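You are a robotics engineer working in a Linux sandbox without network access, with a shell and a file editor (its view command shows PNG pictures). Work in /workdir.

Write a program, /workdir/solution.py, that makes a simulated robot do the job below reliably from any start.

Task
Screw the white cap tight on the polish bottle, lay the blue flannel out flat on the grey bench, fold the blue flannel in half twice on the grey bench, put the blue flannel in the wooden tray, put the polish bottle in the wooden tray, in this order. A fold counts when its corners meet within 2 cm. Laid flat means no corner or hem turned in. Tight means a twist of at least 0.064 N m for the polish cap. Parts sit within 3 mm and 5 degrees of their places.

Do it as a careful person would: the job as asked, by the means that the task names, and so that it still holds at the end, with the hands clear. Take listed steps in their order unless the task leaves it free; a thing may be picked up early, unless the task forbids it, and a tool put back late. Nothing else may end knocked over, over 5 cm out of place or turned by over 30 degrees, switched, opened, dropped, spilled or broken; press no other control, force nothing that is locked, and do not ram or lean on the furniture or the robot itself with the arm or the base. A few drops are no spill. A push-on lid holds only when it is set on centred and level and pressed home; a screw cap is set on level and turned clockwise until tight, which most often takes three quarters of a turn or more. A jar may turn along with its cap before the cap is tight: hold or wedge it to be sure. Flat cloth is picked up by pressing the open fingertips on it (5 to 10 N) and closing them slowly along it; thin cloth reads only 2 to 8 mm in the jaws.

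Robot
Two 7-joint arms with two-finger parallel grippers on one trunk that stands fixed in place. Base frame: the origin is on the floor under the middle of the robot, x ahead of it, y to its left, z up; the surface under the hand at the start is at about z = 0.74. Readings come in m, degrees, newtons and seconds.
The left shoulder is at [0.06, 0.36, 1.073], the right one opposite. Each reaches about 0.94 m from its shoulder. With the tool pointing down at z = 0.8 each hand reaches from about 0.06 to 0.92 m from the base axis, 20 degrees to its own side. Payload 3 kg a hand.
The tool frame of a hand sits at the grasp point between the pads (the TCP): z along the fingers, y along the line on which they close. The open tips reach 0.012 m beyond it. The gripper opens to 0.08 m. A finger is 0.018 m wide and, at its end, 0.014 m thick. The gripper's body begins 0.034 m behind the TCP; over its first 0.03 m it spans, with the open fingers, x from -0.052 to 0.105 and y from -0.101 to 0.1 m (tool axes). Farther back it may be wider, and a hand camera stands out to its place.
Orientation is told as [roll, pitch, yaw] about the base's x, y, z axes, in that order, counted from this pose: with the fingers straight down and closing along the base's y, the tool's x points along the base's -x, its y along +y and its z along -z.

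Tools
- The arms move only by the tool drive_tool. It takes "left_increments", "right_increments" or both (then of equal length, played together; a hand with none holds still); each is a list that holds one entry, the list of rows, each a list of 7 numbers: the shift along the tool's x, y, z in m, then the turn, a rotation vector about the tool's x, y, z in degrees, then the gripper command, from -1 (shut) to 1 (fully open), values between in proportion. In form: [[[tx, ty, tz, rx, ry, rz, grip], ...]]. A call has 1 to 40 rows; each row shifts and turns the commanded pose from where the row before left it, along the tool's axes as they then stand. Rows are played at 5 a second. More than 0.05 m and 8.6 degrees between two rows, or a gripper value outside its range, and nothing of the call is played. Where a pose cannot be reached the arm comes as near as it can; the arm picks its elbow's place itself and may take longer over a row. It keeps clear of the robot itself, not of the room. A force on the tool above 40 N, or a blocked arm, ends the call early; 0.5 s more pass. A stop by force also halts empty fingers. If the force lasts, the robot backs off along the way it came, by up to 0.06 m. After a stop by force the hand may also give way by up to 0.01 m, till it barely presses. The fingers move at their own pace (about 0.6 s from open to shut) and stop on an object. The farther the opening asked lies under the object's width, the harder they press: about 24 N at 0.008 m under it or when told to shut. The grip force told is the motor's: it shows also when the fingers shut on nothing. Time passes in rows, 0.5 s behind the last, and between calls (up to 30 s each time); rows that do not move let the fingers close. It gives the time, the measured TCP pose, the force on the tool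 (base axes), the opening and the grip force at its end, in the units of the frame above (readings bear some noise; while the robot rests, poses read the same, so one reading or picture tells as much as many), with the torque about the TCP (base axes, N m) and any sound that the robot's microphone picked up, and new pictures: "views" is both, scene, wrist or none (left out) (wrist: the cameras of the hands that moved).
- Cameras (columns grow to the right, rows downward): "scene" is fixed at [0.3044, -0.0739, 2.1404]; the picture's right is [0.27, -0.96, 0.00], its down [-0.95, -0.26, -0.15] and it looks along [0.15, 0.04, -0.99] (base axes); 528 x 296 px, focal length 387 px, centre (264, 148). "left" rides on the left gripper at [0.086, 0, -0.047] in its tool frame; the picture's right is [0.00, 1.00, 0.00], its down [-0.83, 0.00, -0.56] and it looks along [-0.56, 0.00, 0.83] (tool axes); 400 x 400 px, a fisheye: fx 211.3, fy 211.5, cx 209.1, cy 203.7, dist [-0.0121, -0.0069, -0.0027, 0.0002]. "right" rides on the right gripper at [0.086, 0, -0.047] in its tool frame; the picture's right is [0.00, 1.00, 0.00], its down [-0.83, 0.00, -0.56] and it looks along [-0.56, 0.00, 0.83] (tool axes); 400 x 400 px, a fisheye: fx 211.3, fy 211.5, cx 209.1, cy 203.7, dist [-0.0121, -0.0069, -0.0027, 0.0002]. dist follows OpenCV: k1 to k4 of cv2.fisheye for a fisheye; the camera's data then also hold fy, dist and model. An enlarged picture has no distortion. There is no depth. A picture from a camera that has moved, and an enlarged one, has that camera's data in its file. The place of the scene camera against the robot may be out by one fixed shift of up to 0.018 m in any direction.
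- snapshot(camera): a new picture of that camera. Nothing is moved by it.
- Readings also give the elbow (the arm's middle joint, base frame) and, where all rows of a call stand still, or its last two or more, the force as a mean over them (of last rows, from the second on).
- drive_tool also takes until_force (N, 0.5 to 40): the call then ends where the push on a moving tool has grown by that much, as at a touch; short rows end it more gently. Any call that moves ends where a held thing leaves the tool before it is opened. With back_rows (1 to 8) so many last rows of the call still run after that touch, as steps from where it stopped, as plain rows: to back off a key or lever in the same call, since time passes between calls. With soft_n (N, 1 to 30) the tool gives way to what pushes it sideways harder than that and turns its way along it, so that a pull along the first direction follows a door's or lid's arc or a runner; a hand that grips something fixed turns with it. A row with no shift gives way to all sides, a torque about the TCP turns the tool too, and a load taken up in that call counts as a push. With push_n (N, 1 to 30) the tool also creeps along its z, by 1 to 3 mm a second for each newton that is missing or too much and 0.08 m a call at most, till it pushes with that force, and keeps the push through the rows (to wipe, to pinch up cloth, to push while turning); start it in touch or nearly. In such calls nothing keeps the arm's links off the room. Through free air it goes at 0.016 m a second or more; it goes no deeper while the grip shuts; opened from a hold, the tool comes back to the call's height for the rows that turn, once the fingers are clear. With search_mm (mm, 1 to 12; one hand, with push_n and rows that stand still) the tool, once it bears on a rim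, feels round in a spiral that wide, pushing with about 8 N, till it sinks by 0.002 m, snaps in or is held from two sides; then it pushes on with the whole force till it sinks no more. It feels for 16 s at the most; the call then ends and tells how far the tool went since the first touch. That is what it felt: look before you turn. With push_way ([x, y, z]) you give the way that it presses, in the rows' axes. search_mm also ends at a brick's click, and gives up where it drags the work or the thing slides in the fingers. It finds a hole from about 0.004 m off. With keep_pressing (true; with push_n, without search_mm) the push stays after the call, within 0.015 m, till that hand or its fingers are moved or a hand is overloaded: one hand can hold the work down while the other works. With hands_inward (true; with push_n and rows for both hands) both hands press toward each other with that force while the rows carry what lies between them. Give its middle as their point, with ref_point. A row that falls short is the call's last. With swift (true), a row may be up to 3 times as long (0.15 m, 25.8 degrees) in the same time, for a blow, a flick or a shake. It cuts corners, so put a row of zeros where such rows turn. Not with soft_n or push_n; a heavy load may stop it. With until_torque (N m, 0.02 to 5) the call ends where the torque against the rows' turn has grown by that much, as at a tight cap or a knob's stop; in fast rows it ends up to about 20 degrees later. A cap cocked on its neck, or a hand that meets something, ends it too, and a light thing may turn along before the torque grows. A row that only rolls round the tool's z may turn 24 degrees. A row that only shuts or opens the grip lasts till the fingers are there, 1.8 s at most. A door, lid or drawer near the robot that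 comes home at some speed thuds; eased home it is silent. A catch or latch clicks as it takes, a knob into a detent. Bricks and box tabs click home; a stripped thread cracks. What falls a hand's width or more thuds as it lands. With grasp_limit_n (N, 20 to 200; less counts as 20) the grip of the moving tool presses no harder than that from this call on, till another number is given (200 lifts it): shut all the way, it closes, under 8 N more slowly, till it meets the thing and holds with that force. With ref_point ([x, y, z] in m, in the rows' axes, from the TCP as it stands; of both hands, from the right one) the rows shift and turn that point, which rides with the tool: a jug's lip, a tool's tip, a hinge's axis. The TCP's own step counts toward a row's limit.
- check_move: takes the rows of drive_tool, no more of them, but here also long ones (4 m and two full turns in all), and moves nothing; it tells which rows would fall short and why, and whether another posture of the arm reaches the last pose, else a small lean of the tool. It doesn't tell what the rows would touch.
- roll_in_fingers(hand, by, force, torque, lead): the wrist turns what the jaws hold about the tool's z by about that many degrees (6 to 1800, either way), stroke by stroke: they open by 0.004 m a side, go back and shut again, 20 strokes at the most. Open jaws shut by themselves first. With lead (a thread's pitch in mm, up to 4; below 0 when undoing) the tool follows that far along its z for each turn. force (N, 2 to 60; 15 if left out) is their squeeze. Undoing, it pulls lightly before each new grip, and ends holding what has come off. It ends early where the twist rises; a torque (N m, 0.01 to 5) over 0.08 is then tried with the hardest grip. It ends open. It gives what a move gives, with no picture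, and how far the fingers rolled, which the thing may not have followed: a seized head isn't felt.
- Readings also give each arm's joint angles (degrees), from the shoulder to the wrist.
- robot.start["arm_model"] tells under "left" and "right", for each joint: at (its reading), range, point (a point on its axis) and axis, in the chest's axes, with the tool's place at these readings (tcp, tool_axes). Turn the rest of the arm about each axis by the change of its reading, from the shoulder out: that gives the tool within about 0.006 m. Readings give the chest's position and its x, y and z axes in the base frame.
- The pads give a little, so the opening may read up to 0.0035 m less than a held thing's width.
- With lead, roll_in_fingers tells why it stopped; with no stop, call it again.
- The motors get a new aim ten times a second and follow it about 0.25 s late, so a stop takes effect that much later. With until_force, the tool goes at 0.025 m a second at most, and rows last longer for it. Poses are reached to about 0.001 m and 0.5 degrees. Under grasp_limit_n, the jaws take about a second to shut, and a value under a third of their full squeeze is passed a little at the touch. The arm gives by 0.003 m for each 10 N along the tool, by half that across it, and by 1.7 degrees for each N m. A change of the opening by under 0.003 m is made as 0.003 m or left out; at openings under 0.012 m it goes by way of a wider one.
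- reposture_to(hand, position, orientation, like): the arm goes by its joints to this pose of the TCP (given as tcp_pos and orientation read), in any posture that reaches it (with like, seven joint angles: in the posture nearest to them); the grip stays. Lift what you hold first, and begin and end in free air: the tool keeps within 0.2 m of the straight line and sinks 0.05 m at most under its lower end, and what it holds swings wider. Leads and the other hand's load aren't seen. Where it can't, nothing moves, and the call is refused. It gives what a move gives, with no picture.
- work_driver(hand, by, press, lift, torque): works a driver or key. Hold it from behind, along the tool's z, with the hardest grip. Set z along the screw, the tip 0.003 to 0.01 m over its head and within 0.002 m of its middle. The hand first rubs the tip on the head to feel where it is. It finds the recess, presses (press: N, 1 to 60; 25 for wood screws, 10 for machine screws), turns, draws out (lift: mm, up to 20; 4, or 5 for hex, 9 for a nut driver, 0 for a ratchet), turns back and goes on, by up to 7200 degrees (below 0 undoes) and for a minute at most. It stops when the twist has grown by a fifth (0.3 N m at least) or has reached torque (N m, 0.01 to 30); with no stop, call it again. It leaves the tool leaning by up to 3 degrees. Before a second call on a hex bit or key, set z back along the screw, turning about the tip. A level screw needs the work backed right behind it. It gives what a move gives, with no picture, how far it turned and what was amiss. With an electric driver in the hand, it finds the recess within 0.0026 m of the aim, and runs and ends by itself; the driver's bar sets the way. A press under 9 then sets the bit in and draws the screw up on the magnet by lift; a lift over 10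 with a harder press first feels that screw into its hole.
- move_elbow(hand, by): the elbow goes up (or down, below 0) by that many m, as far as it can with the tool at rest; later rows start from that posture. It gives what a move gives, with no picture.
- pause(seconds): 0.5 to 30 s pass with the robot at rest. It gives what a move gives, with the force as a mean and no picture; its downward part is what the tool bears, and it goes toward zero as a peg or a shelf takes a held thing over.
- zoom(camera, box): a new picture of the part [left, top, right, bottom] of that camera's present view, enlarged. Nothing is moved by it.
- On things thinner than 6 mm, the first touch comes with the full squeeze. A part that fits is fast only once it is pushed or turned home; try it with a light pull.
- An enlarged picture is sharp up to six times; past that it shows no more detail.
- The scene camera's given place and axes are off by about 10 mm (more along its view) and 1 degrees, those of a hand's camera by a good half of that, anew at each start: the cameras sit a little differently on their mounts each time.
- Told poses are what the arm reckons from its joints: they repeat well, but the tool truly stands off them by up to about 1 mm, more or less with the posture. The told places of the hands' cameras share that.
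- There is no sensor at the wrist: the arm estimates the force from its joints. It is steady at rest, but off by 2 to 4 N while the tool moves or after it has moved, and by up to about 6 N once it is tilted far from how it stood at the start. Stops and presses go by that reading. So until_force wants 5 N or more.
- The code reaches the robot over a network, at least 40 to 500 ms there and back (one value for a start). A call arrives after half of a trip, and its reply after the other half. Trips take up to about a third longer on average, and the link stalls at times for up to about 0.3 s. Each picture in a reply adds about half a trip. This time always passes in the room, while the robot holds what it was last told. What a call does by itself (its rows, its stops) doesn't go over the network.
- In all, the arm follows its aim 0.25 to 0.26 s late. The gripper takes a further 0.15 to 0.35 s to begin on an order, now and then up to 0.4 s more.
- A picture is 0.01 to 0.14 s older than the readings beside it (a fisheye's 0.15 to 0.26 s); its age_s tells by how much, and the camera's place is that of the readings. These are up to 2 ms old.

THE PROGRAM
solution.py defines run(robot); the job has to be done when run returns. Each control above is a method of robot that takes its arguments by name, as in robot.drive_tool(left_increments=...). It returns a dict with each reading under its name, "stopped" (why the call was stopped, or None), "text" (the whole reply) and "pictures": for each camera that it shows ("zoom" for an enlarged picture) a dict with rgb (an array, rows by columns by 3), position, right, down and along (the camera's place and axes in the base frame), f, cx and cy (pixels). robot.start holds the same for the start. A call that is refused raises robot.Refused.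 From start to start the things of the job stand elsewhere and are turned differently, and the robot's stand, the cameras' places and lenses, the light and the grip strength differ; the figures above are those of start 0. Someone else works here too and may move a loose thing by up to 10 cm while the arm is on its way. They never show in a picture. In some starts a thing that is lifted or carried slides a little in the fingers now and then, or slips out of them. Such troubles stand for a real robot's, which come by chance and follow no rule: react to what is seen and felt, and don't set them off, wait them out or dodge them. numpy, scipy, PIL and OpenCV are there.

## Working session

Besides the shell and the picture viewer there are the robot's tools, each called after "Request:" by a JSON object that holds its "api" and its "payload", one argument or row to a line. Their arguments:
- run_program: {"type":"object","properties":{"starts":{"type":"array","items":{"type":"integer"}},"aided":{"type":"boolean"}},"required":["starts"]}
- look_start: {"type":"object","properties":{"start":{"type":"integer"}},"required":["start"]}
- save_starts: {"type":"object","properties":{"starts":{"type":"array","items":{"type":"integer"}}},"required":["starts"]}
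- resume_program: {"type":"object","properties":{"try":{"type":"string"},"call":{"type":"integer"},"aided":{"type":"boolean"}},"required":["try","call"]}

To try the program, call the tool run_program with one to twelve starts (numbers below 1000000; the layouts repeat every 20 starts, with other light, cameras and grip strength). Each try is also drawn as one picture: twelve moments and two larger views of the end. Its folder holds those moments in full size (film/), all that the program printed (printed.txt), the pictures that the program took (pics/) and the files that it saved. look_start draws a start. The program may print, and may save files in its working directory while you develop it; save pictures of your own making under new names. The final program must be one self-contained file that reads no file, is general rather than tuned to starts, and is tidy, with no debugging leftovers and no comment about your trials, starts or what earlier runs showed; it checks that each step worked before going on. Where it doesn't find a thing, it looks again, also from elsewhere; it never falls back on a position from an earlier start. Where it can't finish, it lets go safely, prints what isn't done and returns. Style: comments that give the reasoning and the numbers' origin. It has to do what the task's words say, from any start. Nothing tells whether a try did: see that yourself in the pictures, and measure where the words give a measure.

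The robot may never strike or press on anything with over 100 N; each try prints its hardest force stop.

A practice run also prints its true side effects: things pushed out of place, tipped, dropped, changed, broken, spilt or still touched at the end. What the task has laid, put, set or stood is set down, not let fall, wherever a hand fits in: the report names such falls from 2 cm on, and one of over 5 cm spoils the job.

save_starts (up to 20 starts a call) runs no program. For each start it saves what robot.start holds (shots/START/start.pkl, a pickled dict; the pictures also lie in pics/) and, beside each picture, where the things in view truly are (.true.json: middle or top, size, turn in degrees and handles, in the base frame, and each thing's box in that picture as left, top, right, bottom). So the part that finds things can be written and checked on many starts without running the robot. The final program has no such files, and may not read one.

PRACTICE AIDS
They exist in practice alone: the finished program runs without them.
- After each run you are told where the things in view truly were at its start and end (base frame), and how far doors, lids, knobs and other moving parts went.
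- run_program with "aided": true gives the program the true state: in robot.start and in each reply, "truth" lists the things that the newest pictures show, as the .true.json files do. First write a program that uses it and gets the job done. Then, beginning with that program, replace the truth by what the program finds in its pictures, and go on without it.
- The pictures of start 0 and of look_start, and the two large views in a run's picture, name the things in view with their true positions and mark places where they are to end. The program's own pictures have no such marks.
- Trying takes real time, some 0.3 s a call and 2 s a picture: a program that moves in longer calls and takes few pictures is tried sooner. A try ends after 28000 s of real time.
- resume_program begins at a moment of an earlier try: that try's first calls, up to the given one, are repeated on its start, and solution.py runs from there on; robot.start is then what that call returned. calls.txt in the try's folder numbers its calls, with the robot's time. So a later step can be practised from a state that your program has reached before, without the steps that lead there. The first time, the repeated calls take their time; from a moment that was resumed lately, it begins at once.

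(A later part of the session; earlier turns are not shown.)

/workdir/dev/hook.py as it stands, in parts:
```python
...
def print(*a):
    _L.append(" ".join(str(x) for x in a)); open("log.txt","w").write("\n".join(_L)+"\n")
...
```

View /workdir/dev/m1.png

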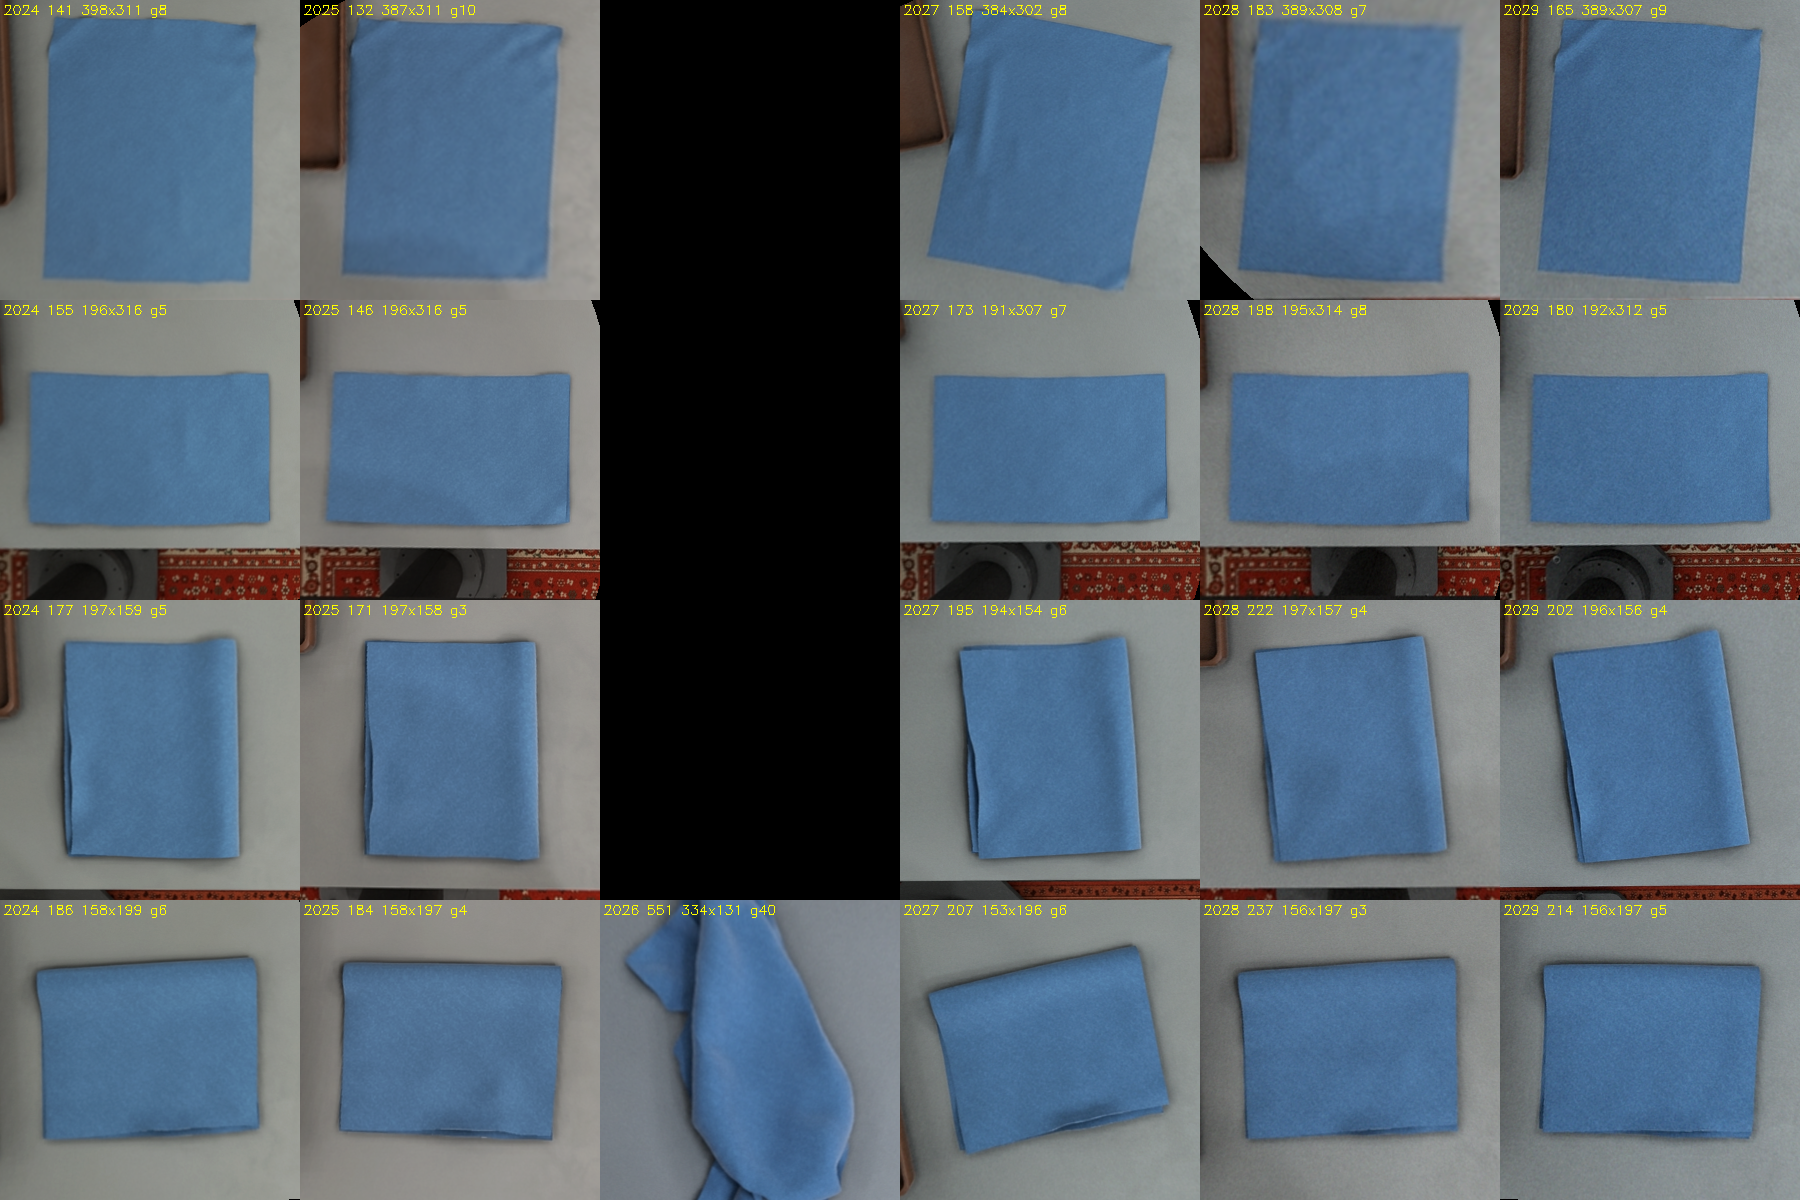

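View /workdir/dev/m2.png

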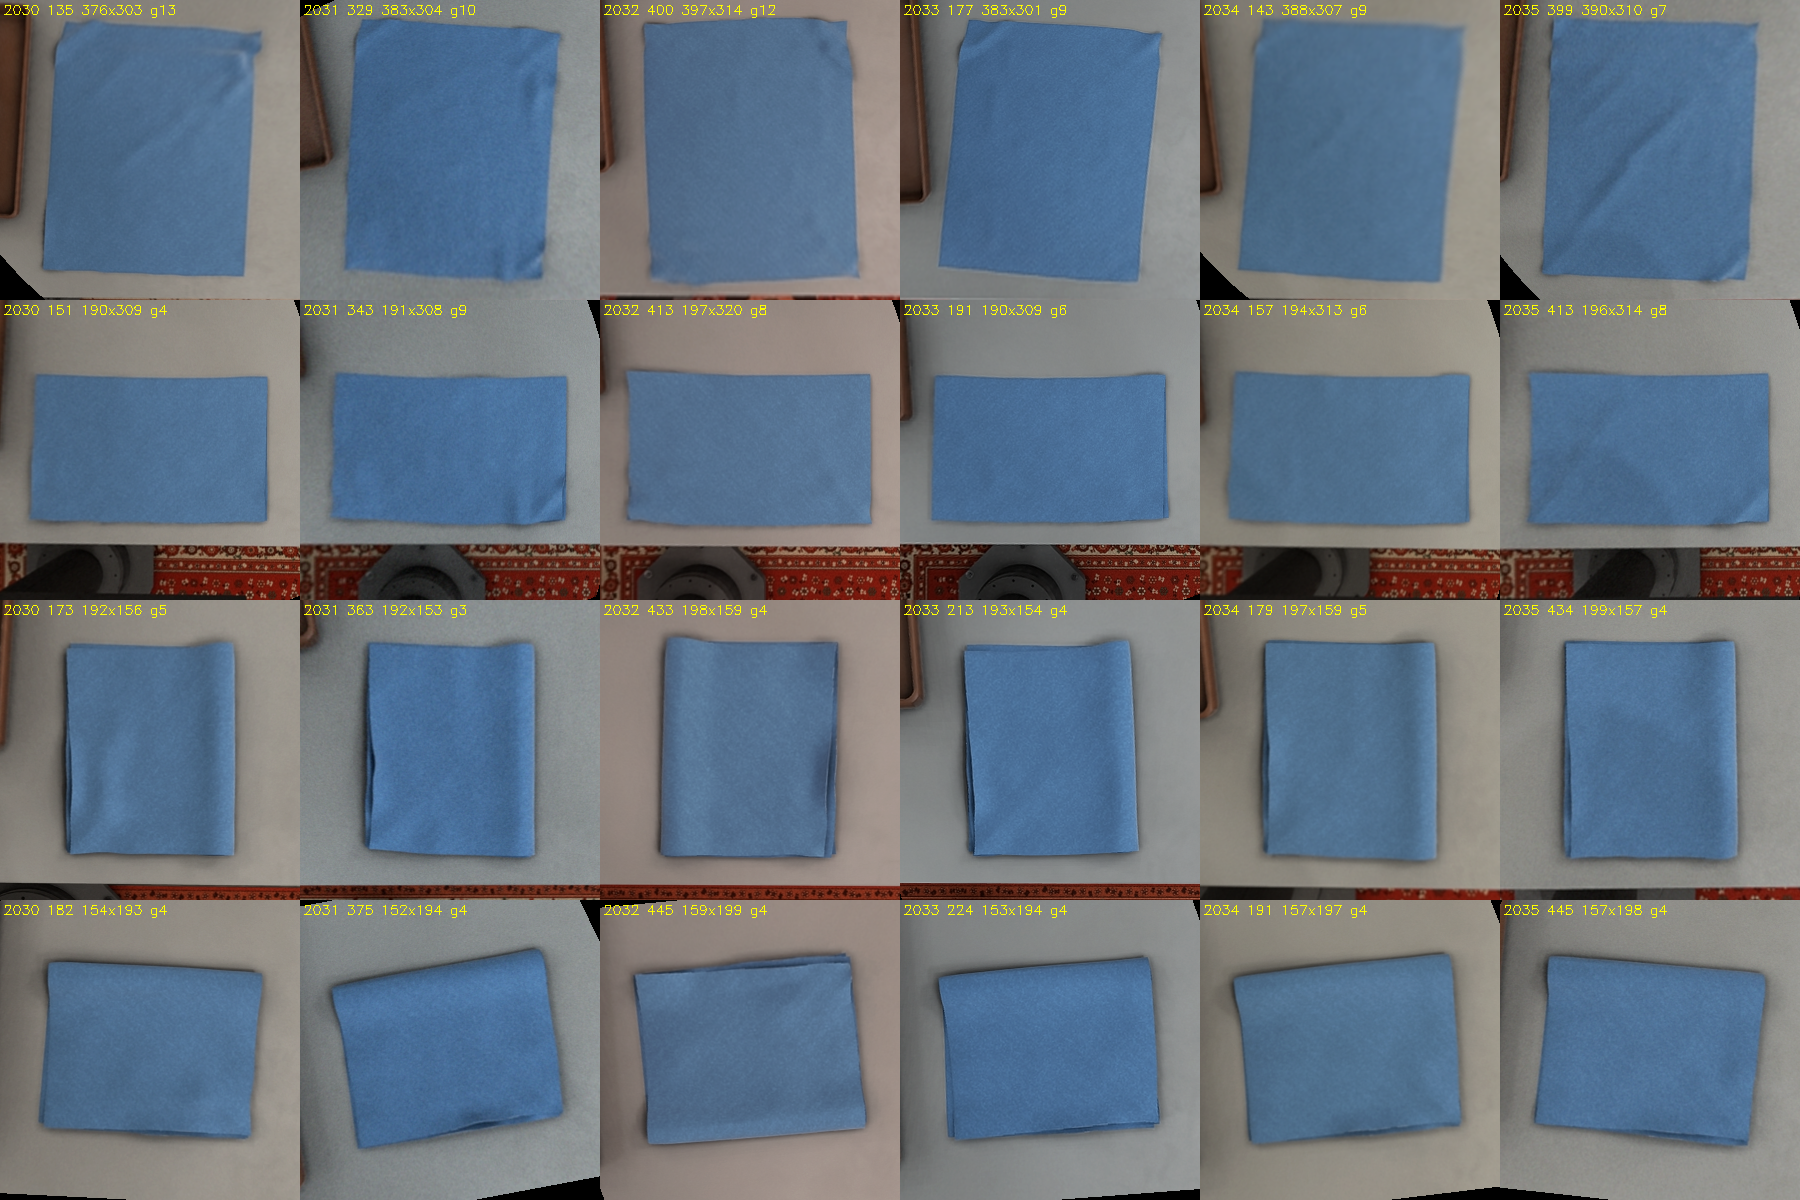

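View /workdir/runs/105_start2026/film.png

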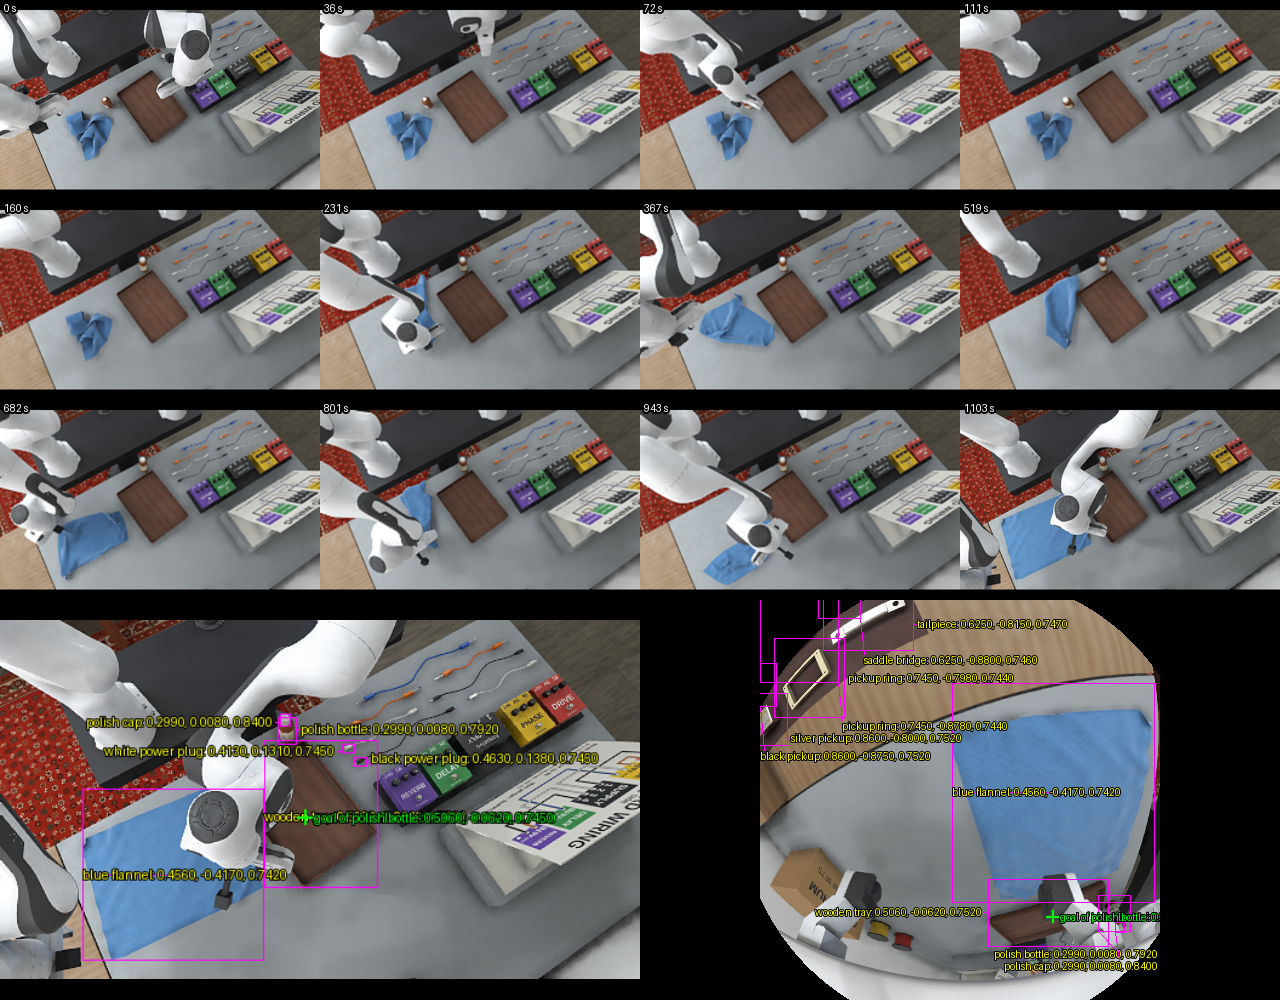

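```bash
cd /workdir; python3 dev/seq.py dev/m3.png -2 runs/105_start2024 runs/105_start2025 runs/105_start2027 runs/105_start2028 runs/105_start2029 runs/105_start2030 runs/105_start2031 runs/105_start2032 runs/105_start2033 runs/105_start2034 runs/105_start2035; python3 - <<'E'
import cv2,numpy as np,glob
im=cv2.imread('/workdir/dev/m3.png'); print(im.shape)
t=[]
for r in sorted(glob.glob('/workdir/runs/105_*')):
    f=cv2.imread(r+'/film.png'); a=f[620:980,0:640].copy(); cv2.putText(a,r[-4:],(5,25),0,.9,(0,255,255),2); t.append(a)
cv2.imwrite('/workdir/dev/m4.png',np.vstack([np.hstack(t[i:i+3]) for i in range(0,12,3)]))
E
for s in 2026 2027 2028 2029 2032 2035; do echo == $s; grep -n -i -E "stop|left the tool" runs/105_start$s/calls.txt | cut -c1-230 | head -14; done; head -3 runs/105_start2035/calls.txt | cut -c1-300; ls runs/105_start2035
```

```text
(3520, 640, 3)
== 2026
== 2027
== 2028
== 2029
== 2032
== 2035
1 2.5 s drive_tool
2 4.5 s drive_tool
3 7.2 s drive_tool
calls.txt
film
film.png
pics
printed.txt
solution.py
```

View /workdir/dev/m4.png

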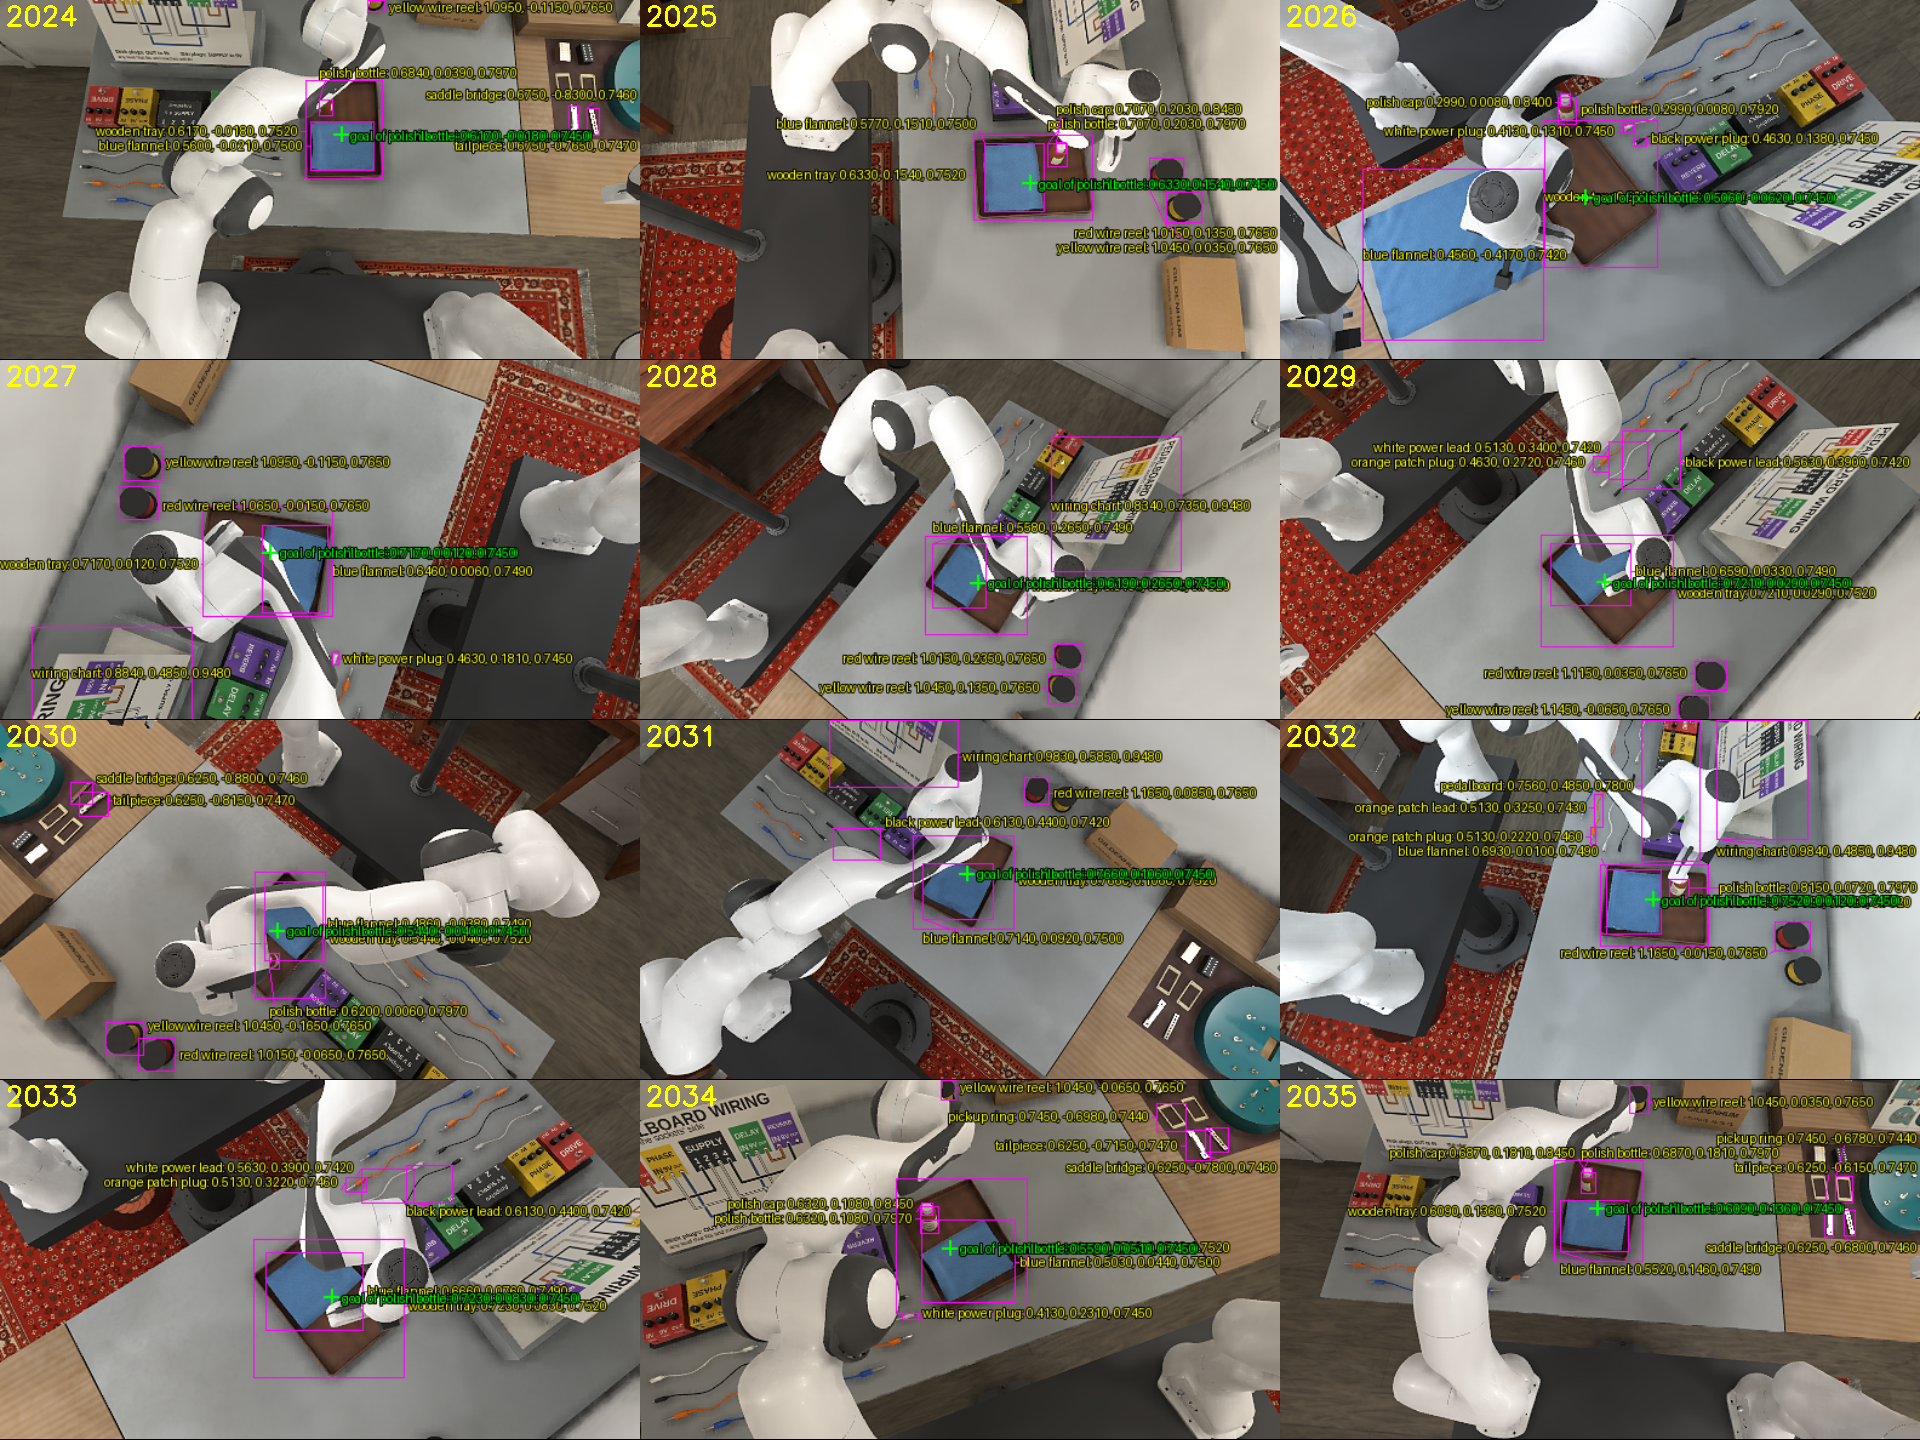

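View /workdir/dev/m3.png

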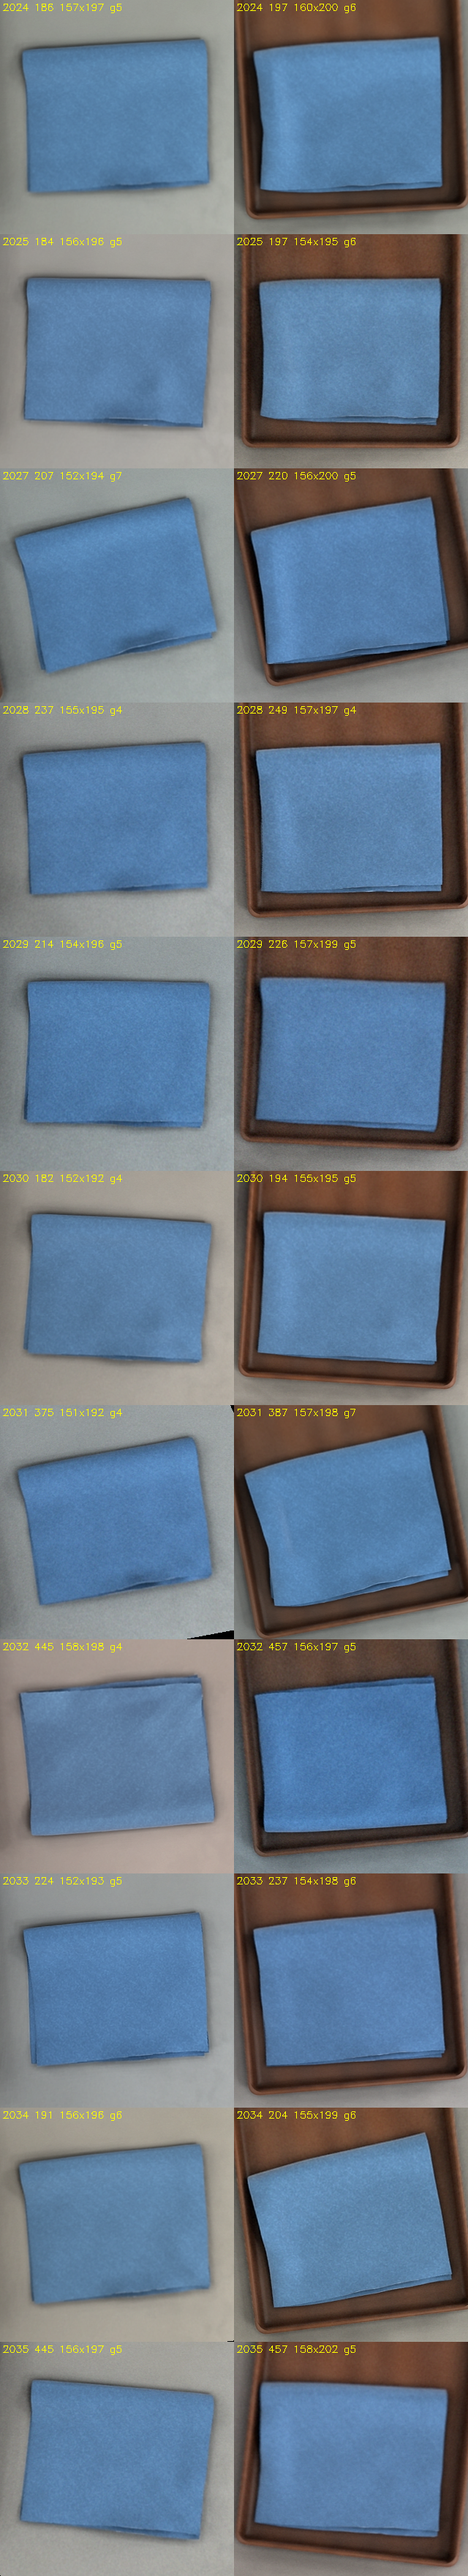

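```bash
cd /workdir; cmp solution.py runs/105_start2035/solution.py && echo "identical to the file that ran"; grep -n -E "^(import|from) " solution.py; echo "-- file access / aids / leftovers:"; grep -n -i -E "\bopen\(|imread|imwrite|pickle|np\.(load|save)|truth|\.json|debug|TODO|\btrial|earlier run|\bstart [0-9]" solution.py; echo "-- prints:"; grep -n "print(" solution.py
```

```text
identical to the file that ran
9:from contextlib import suppress
11:import cv2
12:import numpy as np
13:from scipy.ndimage import gaussian_filter1d
14:from scipy.optimize import least_squares
15:from scipy.spatial.transform import Rotation
-- file access / aids / leftovers:
-- prints:
1150:                print("Setback:", trouble)
1343:                print("Setback:", trouble)
1368:                print("Setback:", trouble)
1450:            print("Setback: the folded flannel has come into disorder")
1475:                print("Setback:", trouble)
1773:                print("Setback:", trouble)
1845:                print("Setback:", trouble)
1892:        print("Stopped:", trouble)
1893:    print("Not done: " + "; ".join(undone) if undone else "Done.")
```

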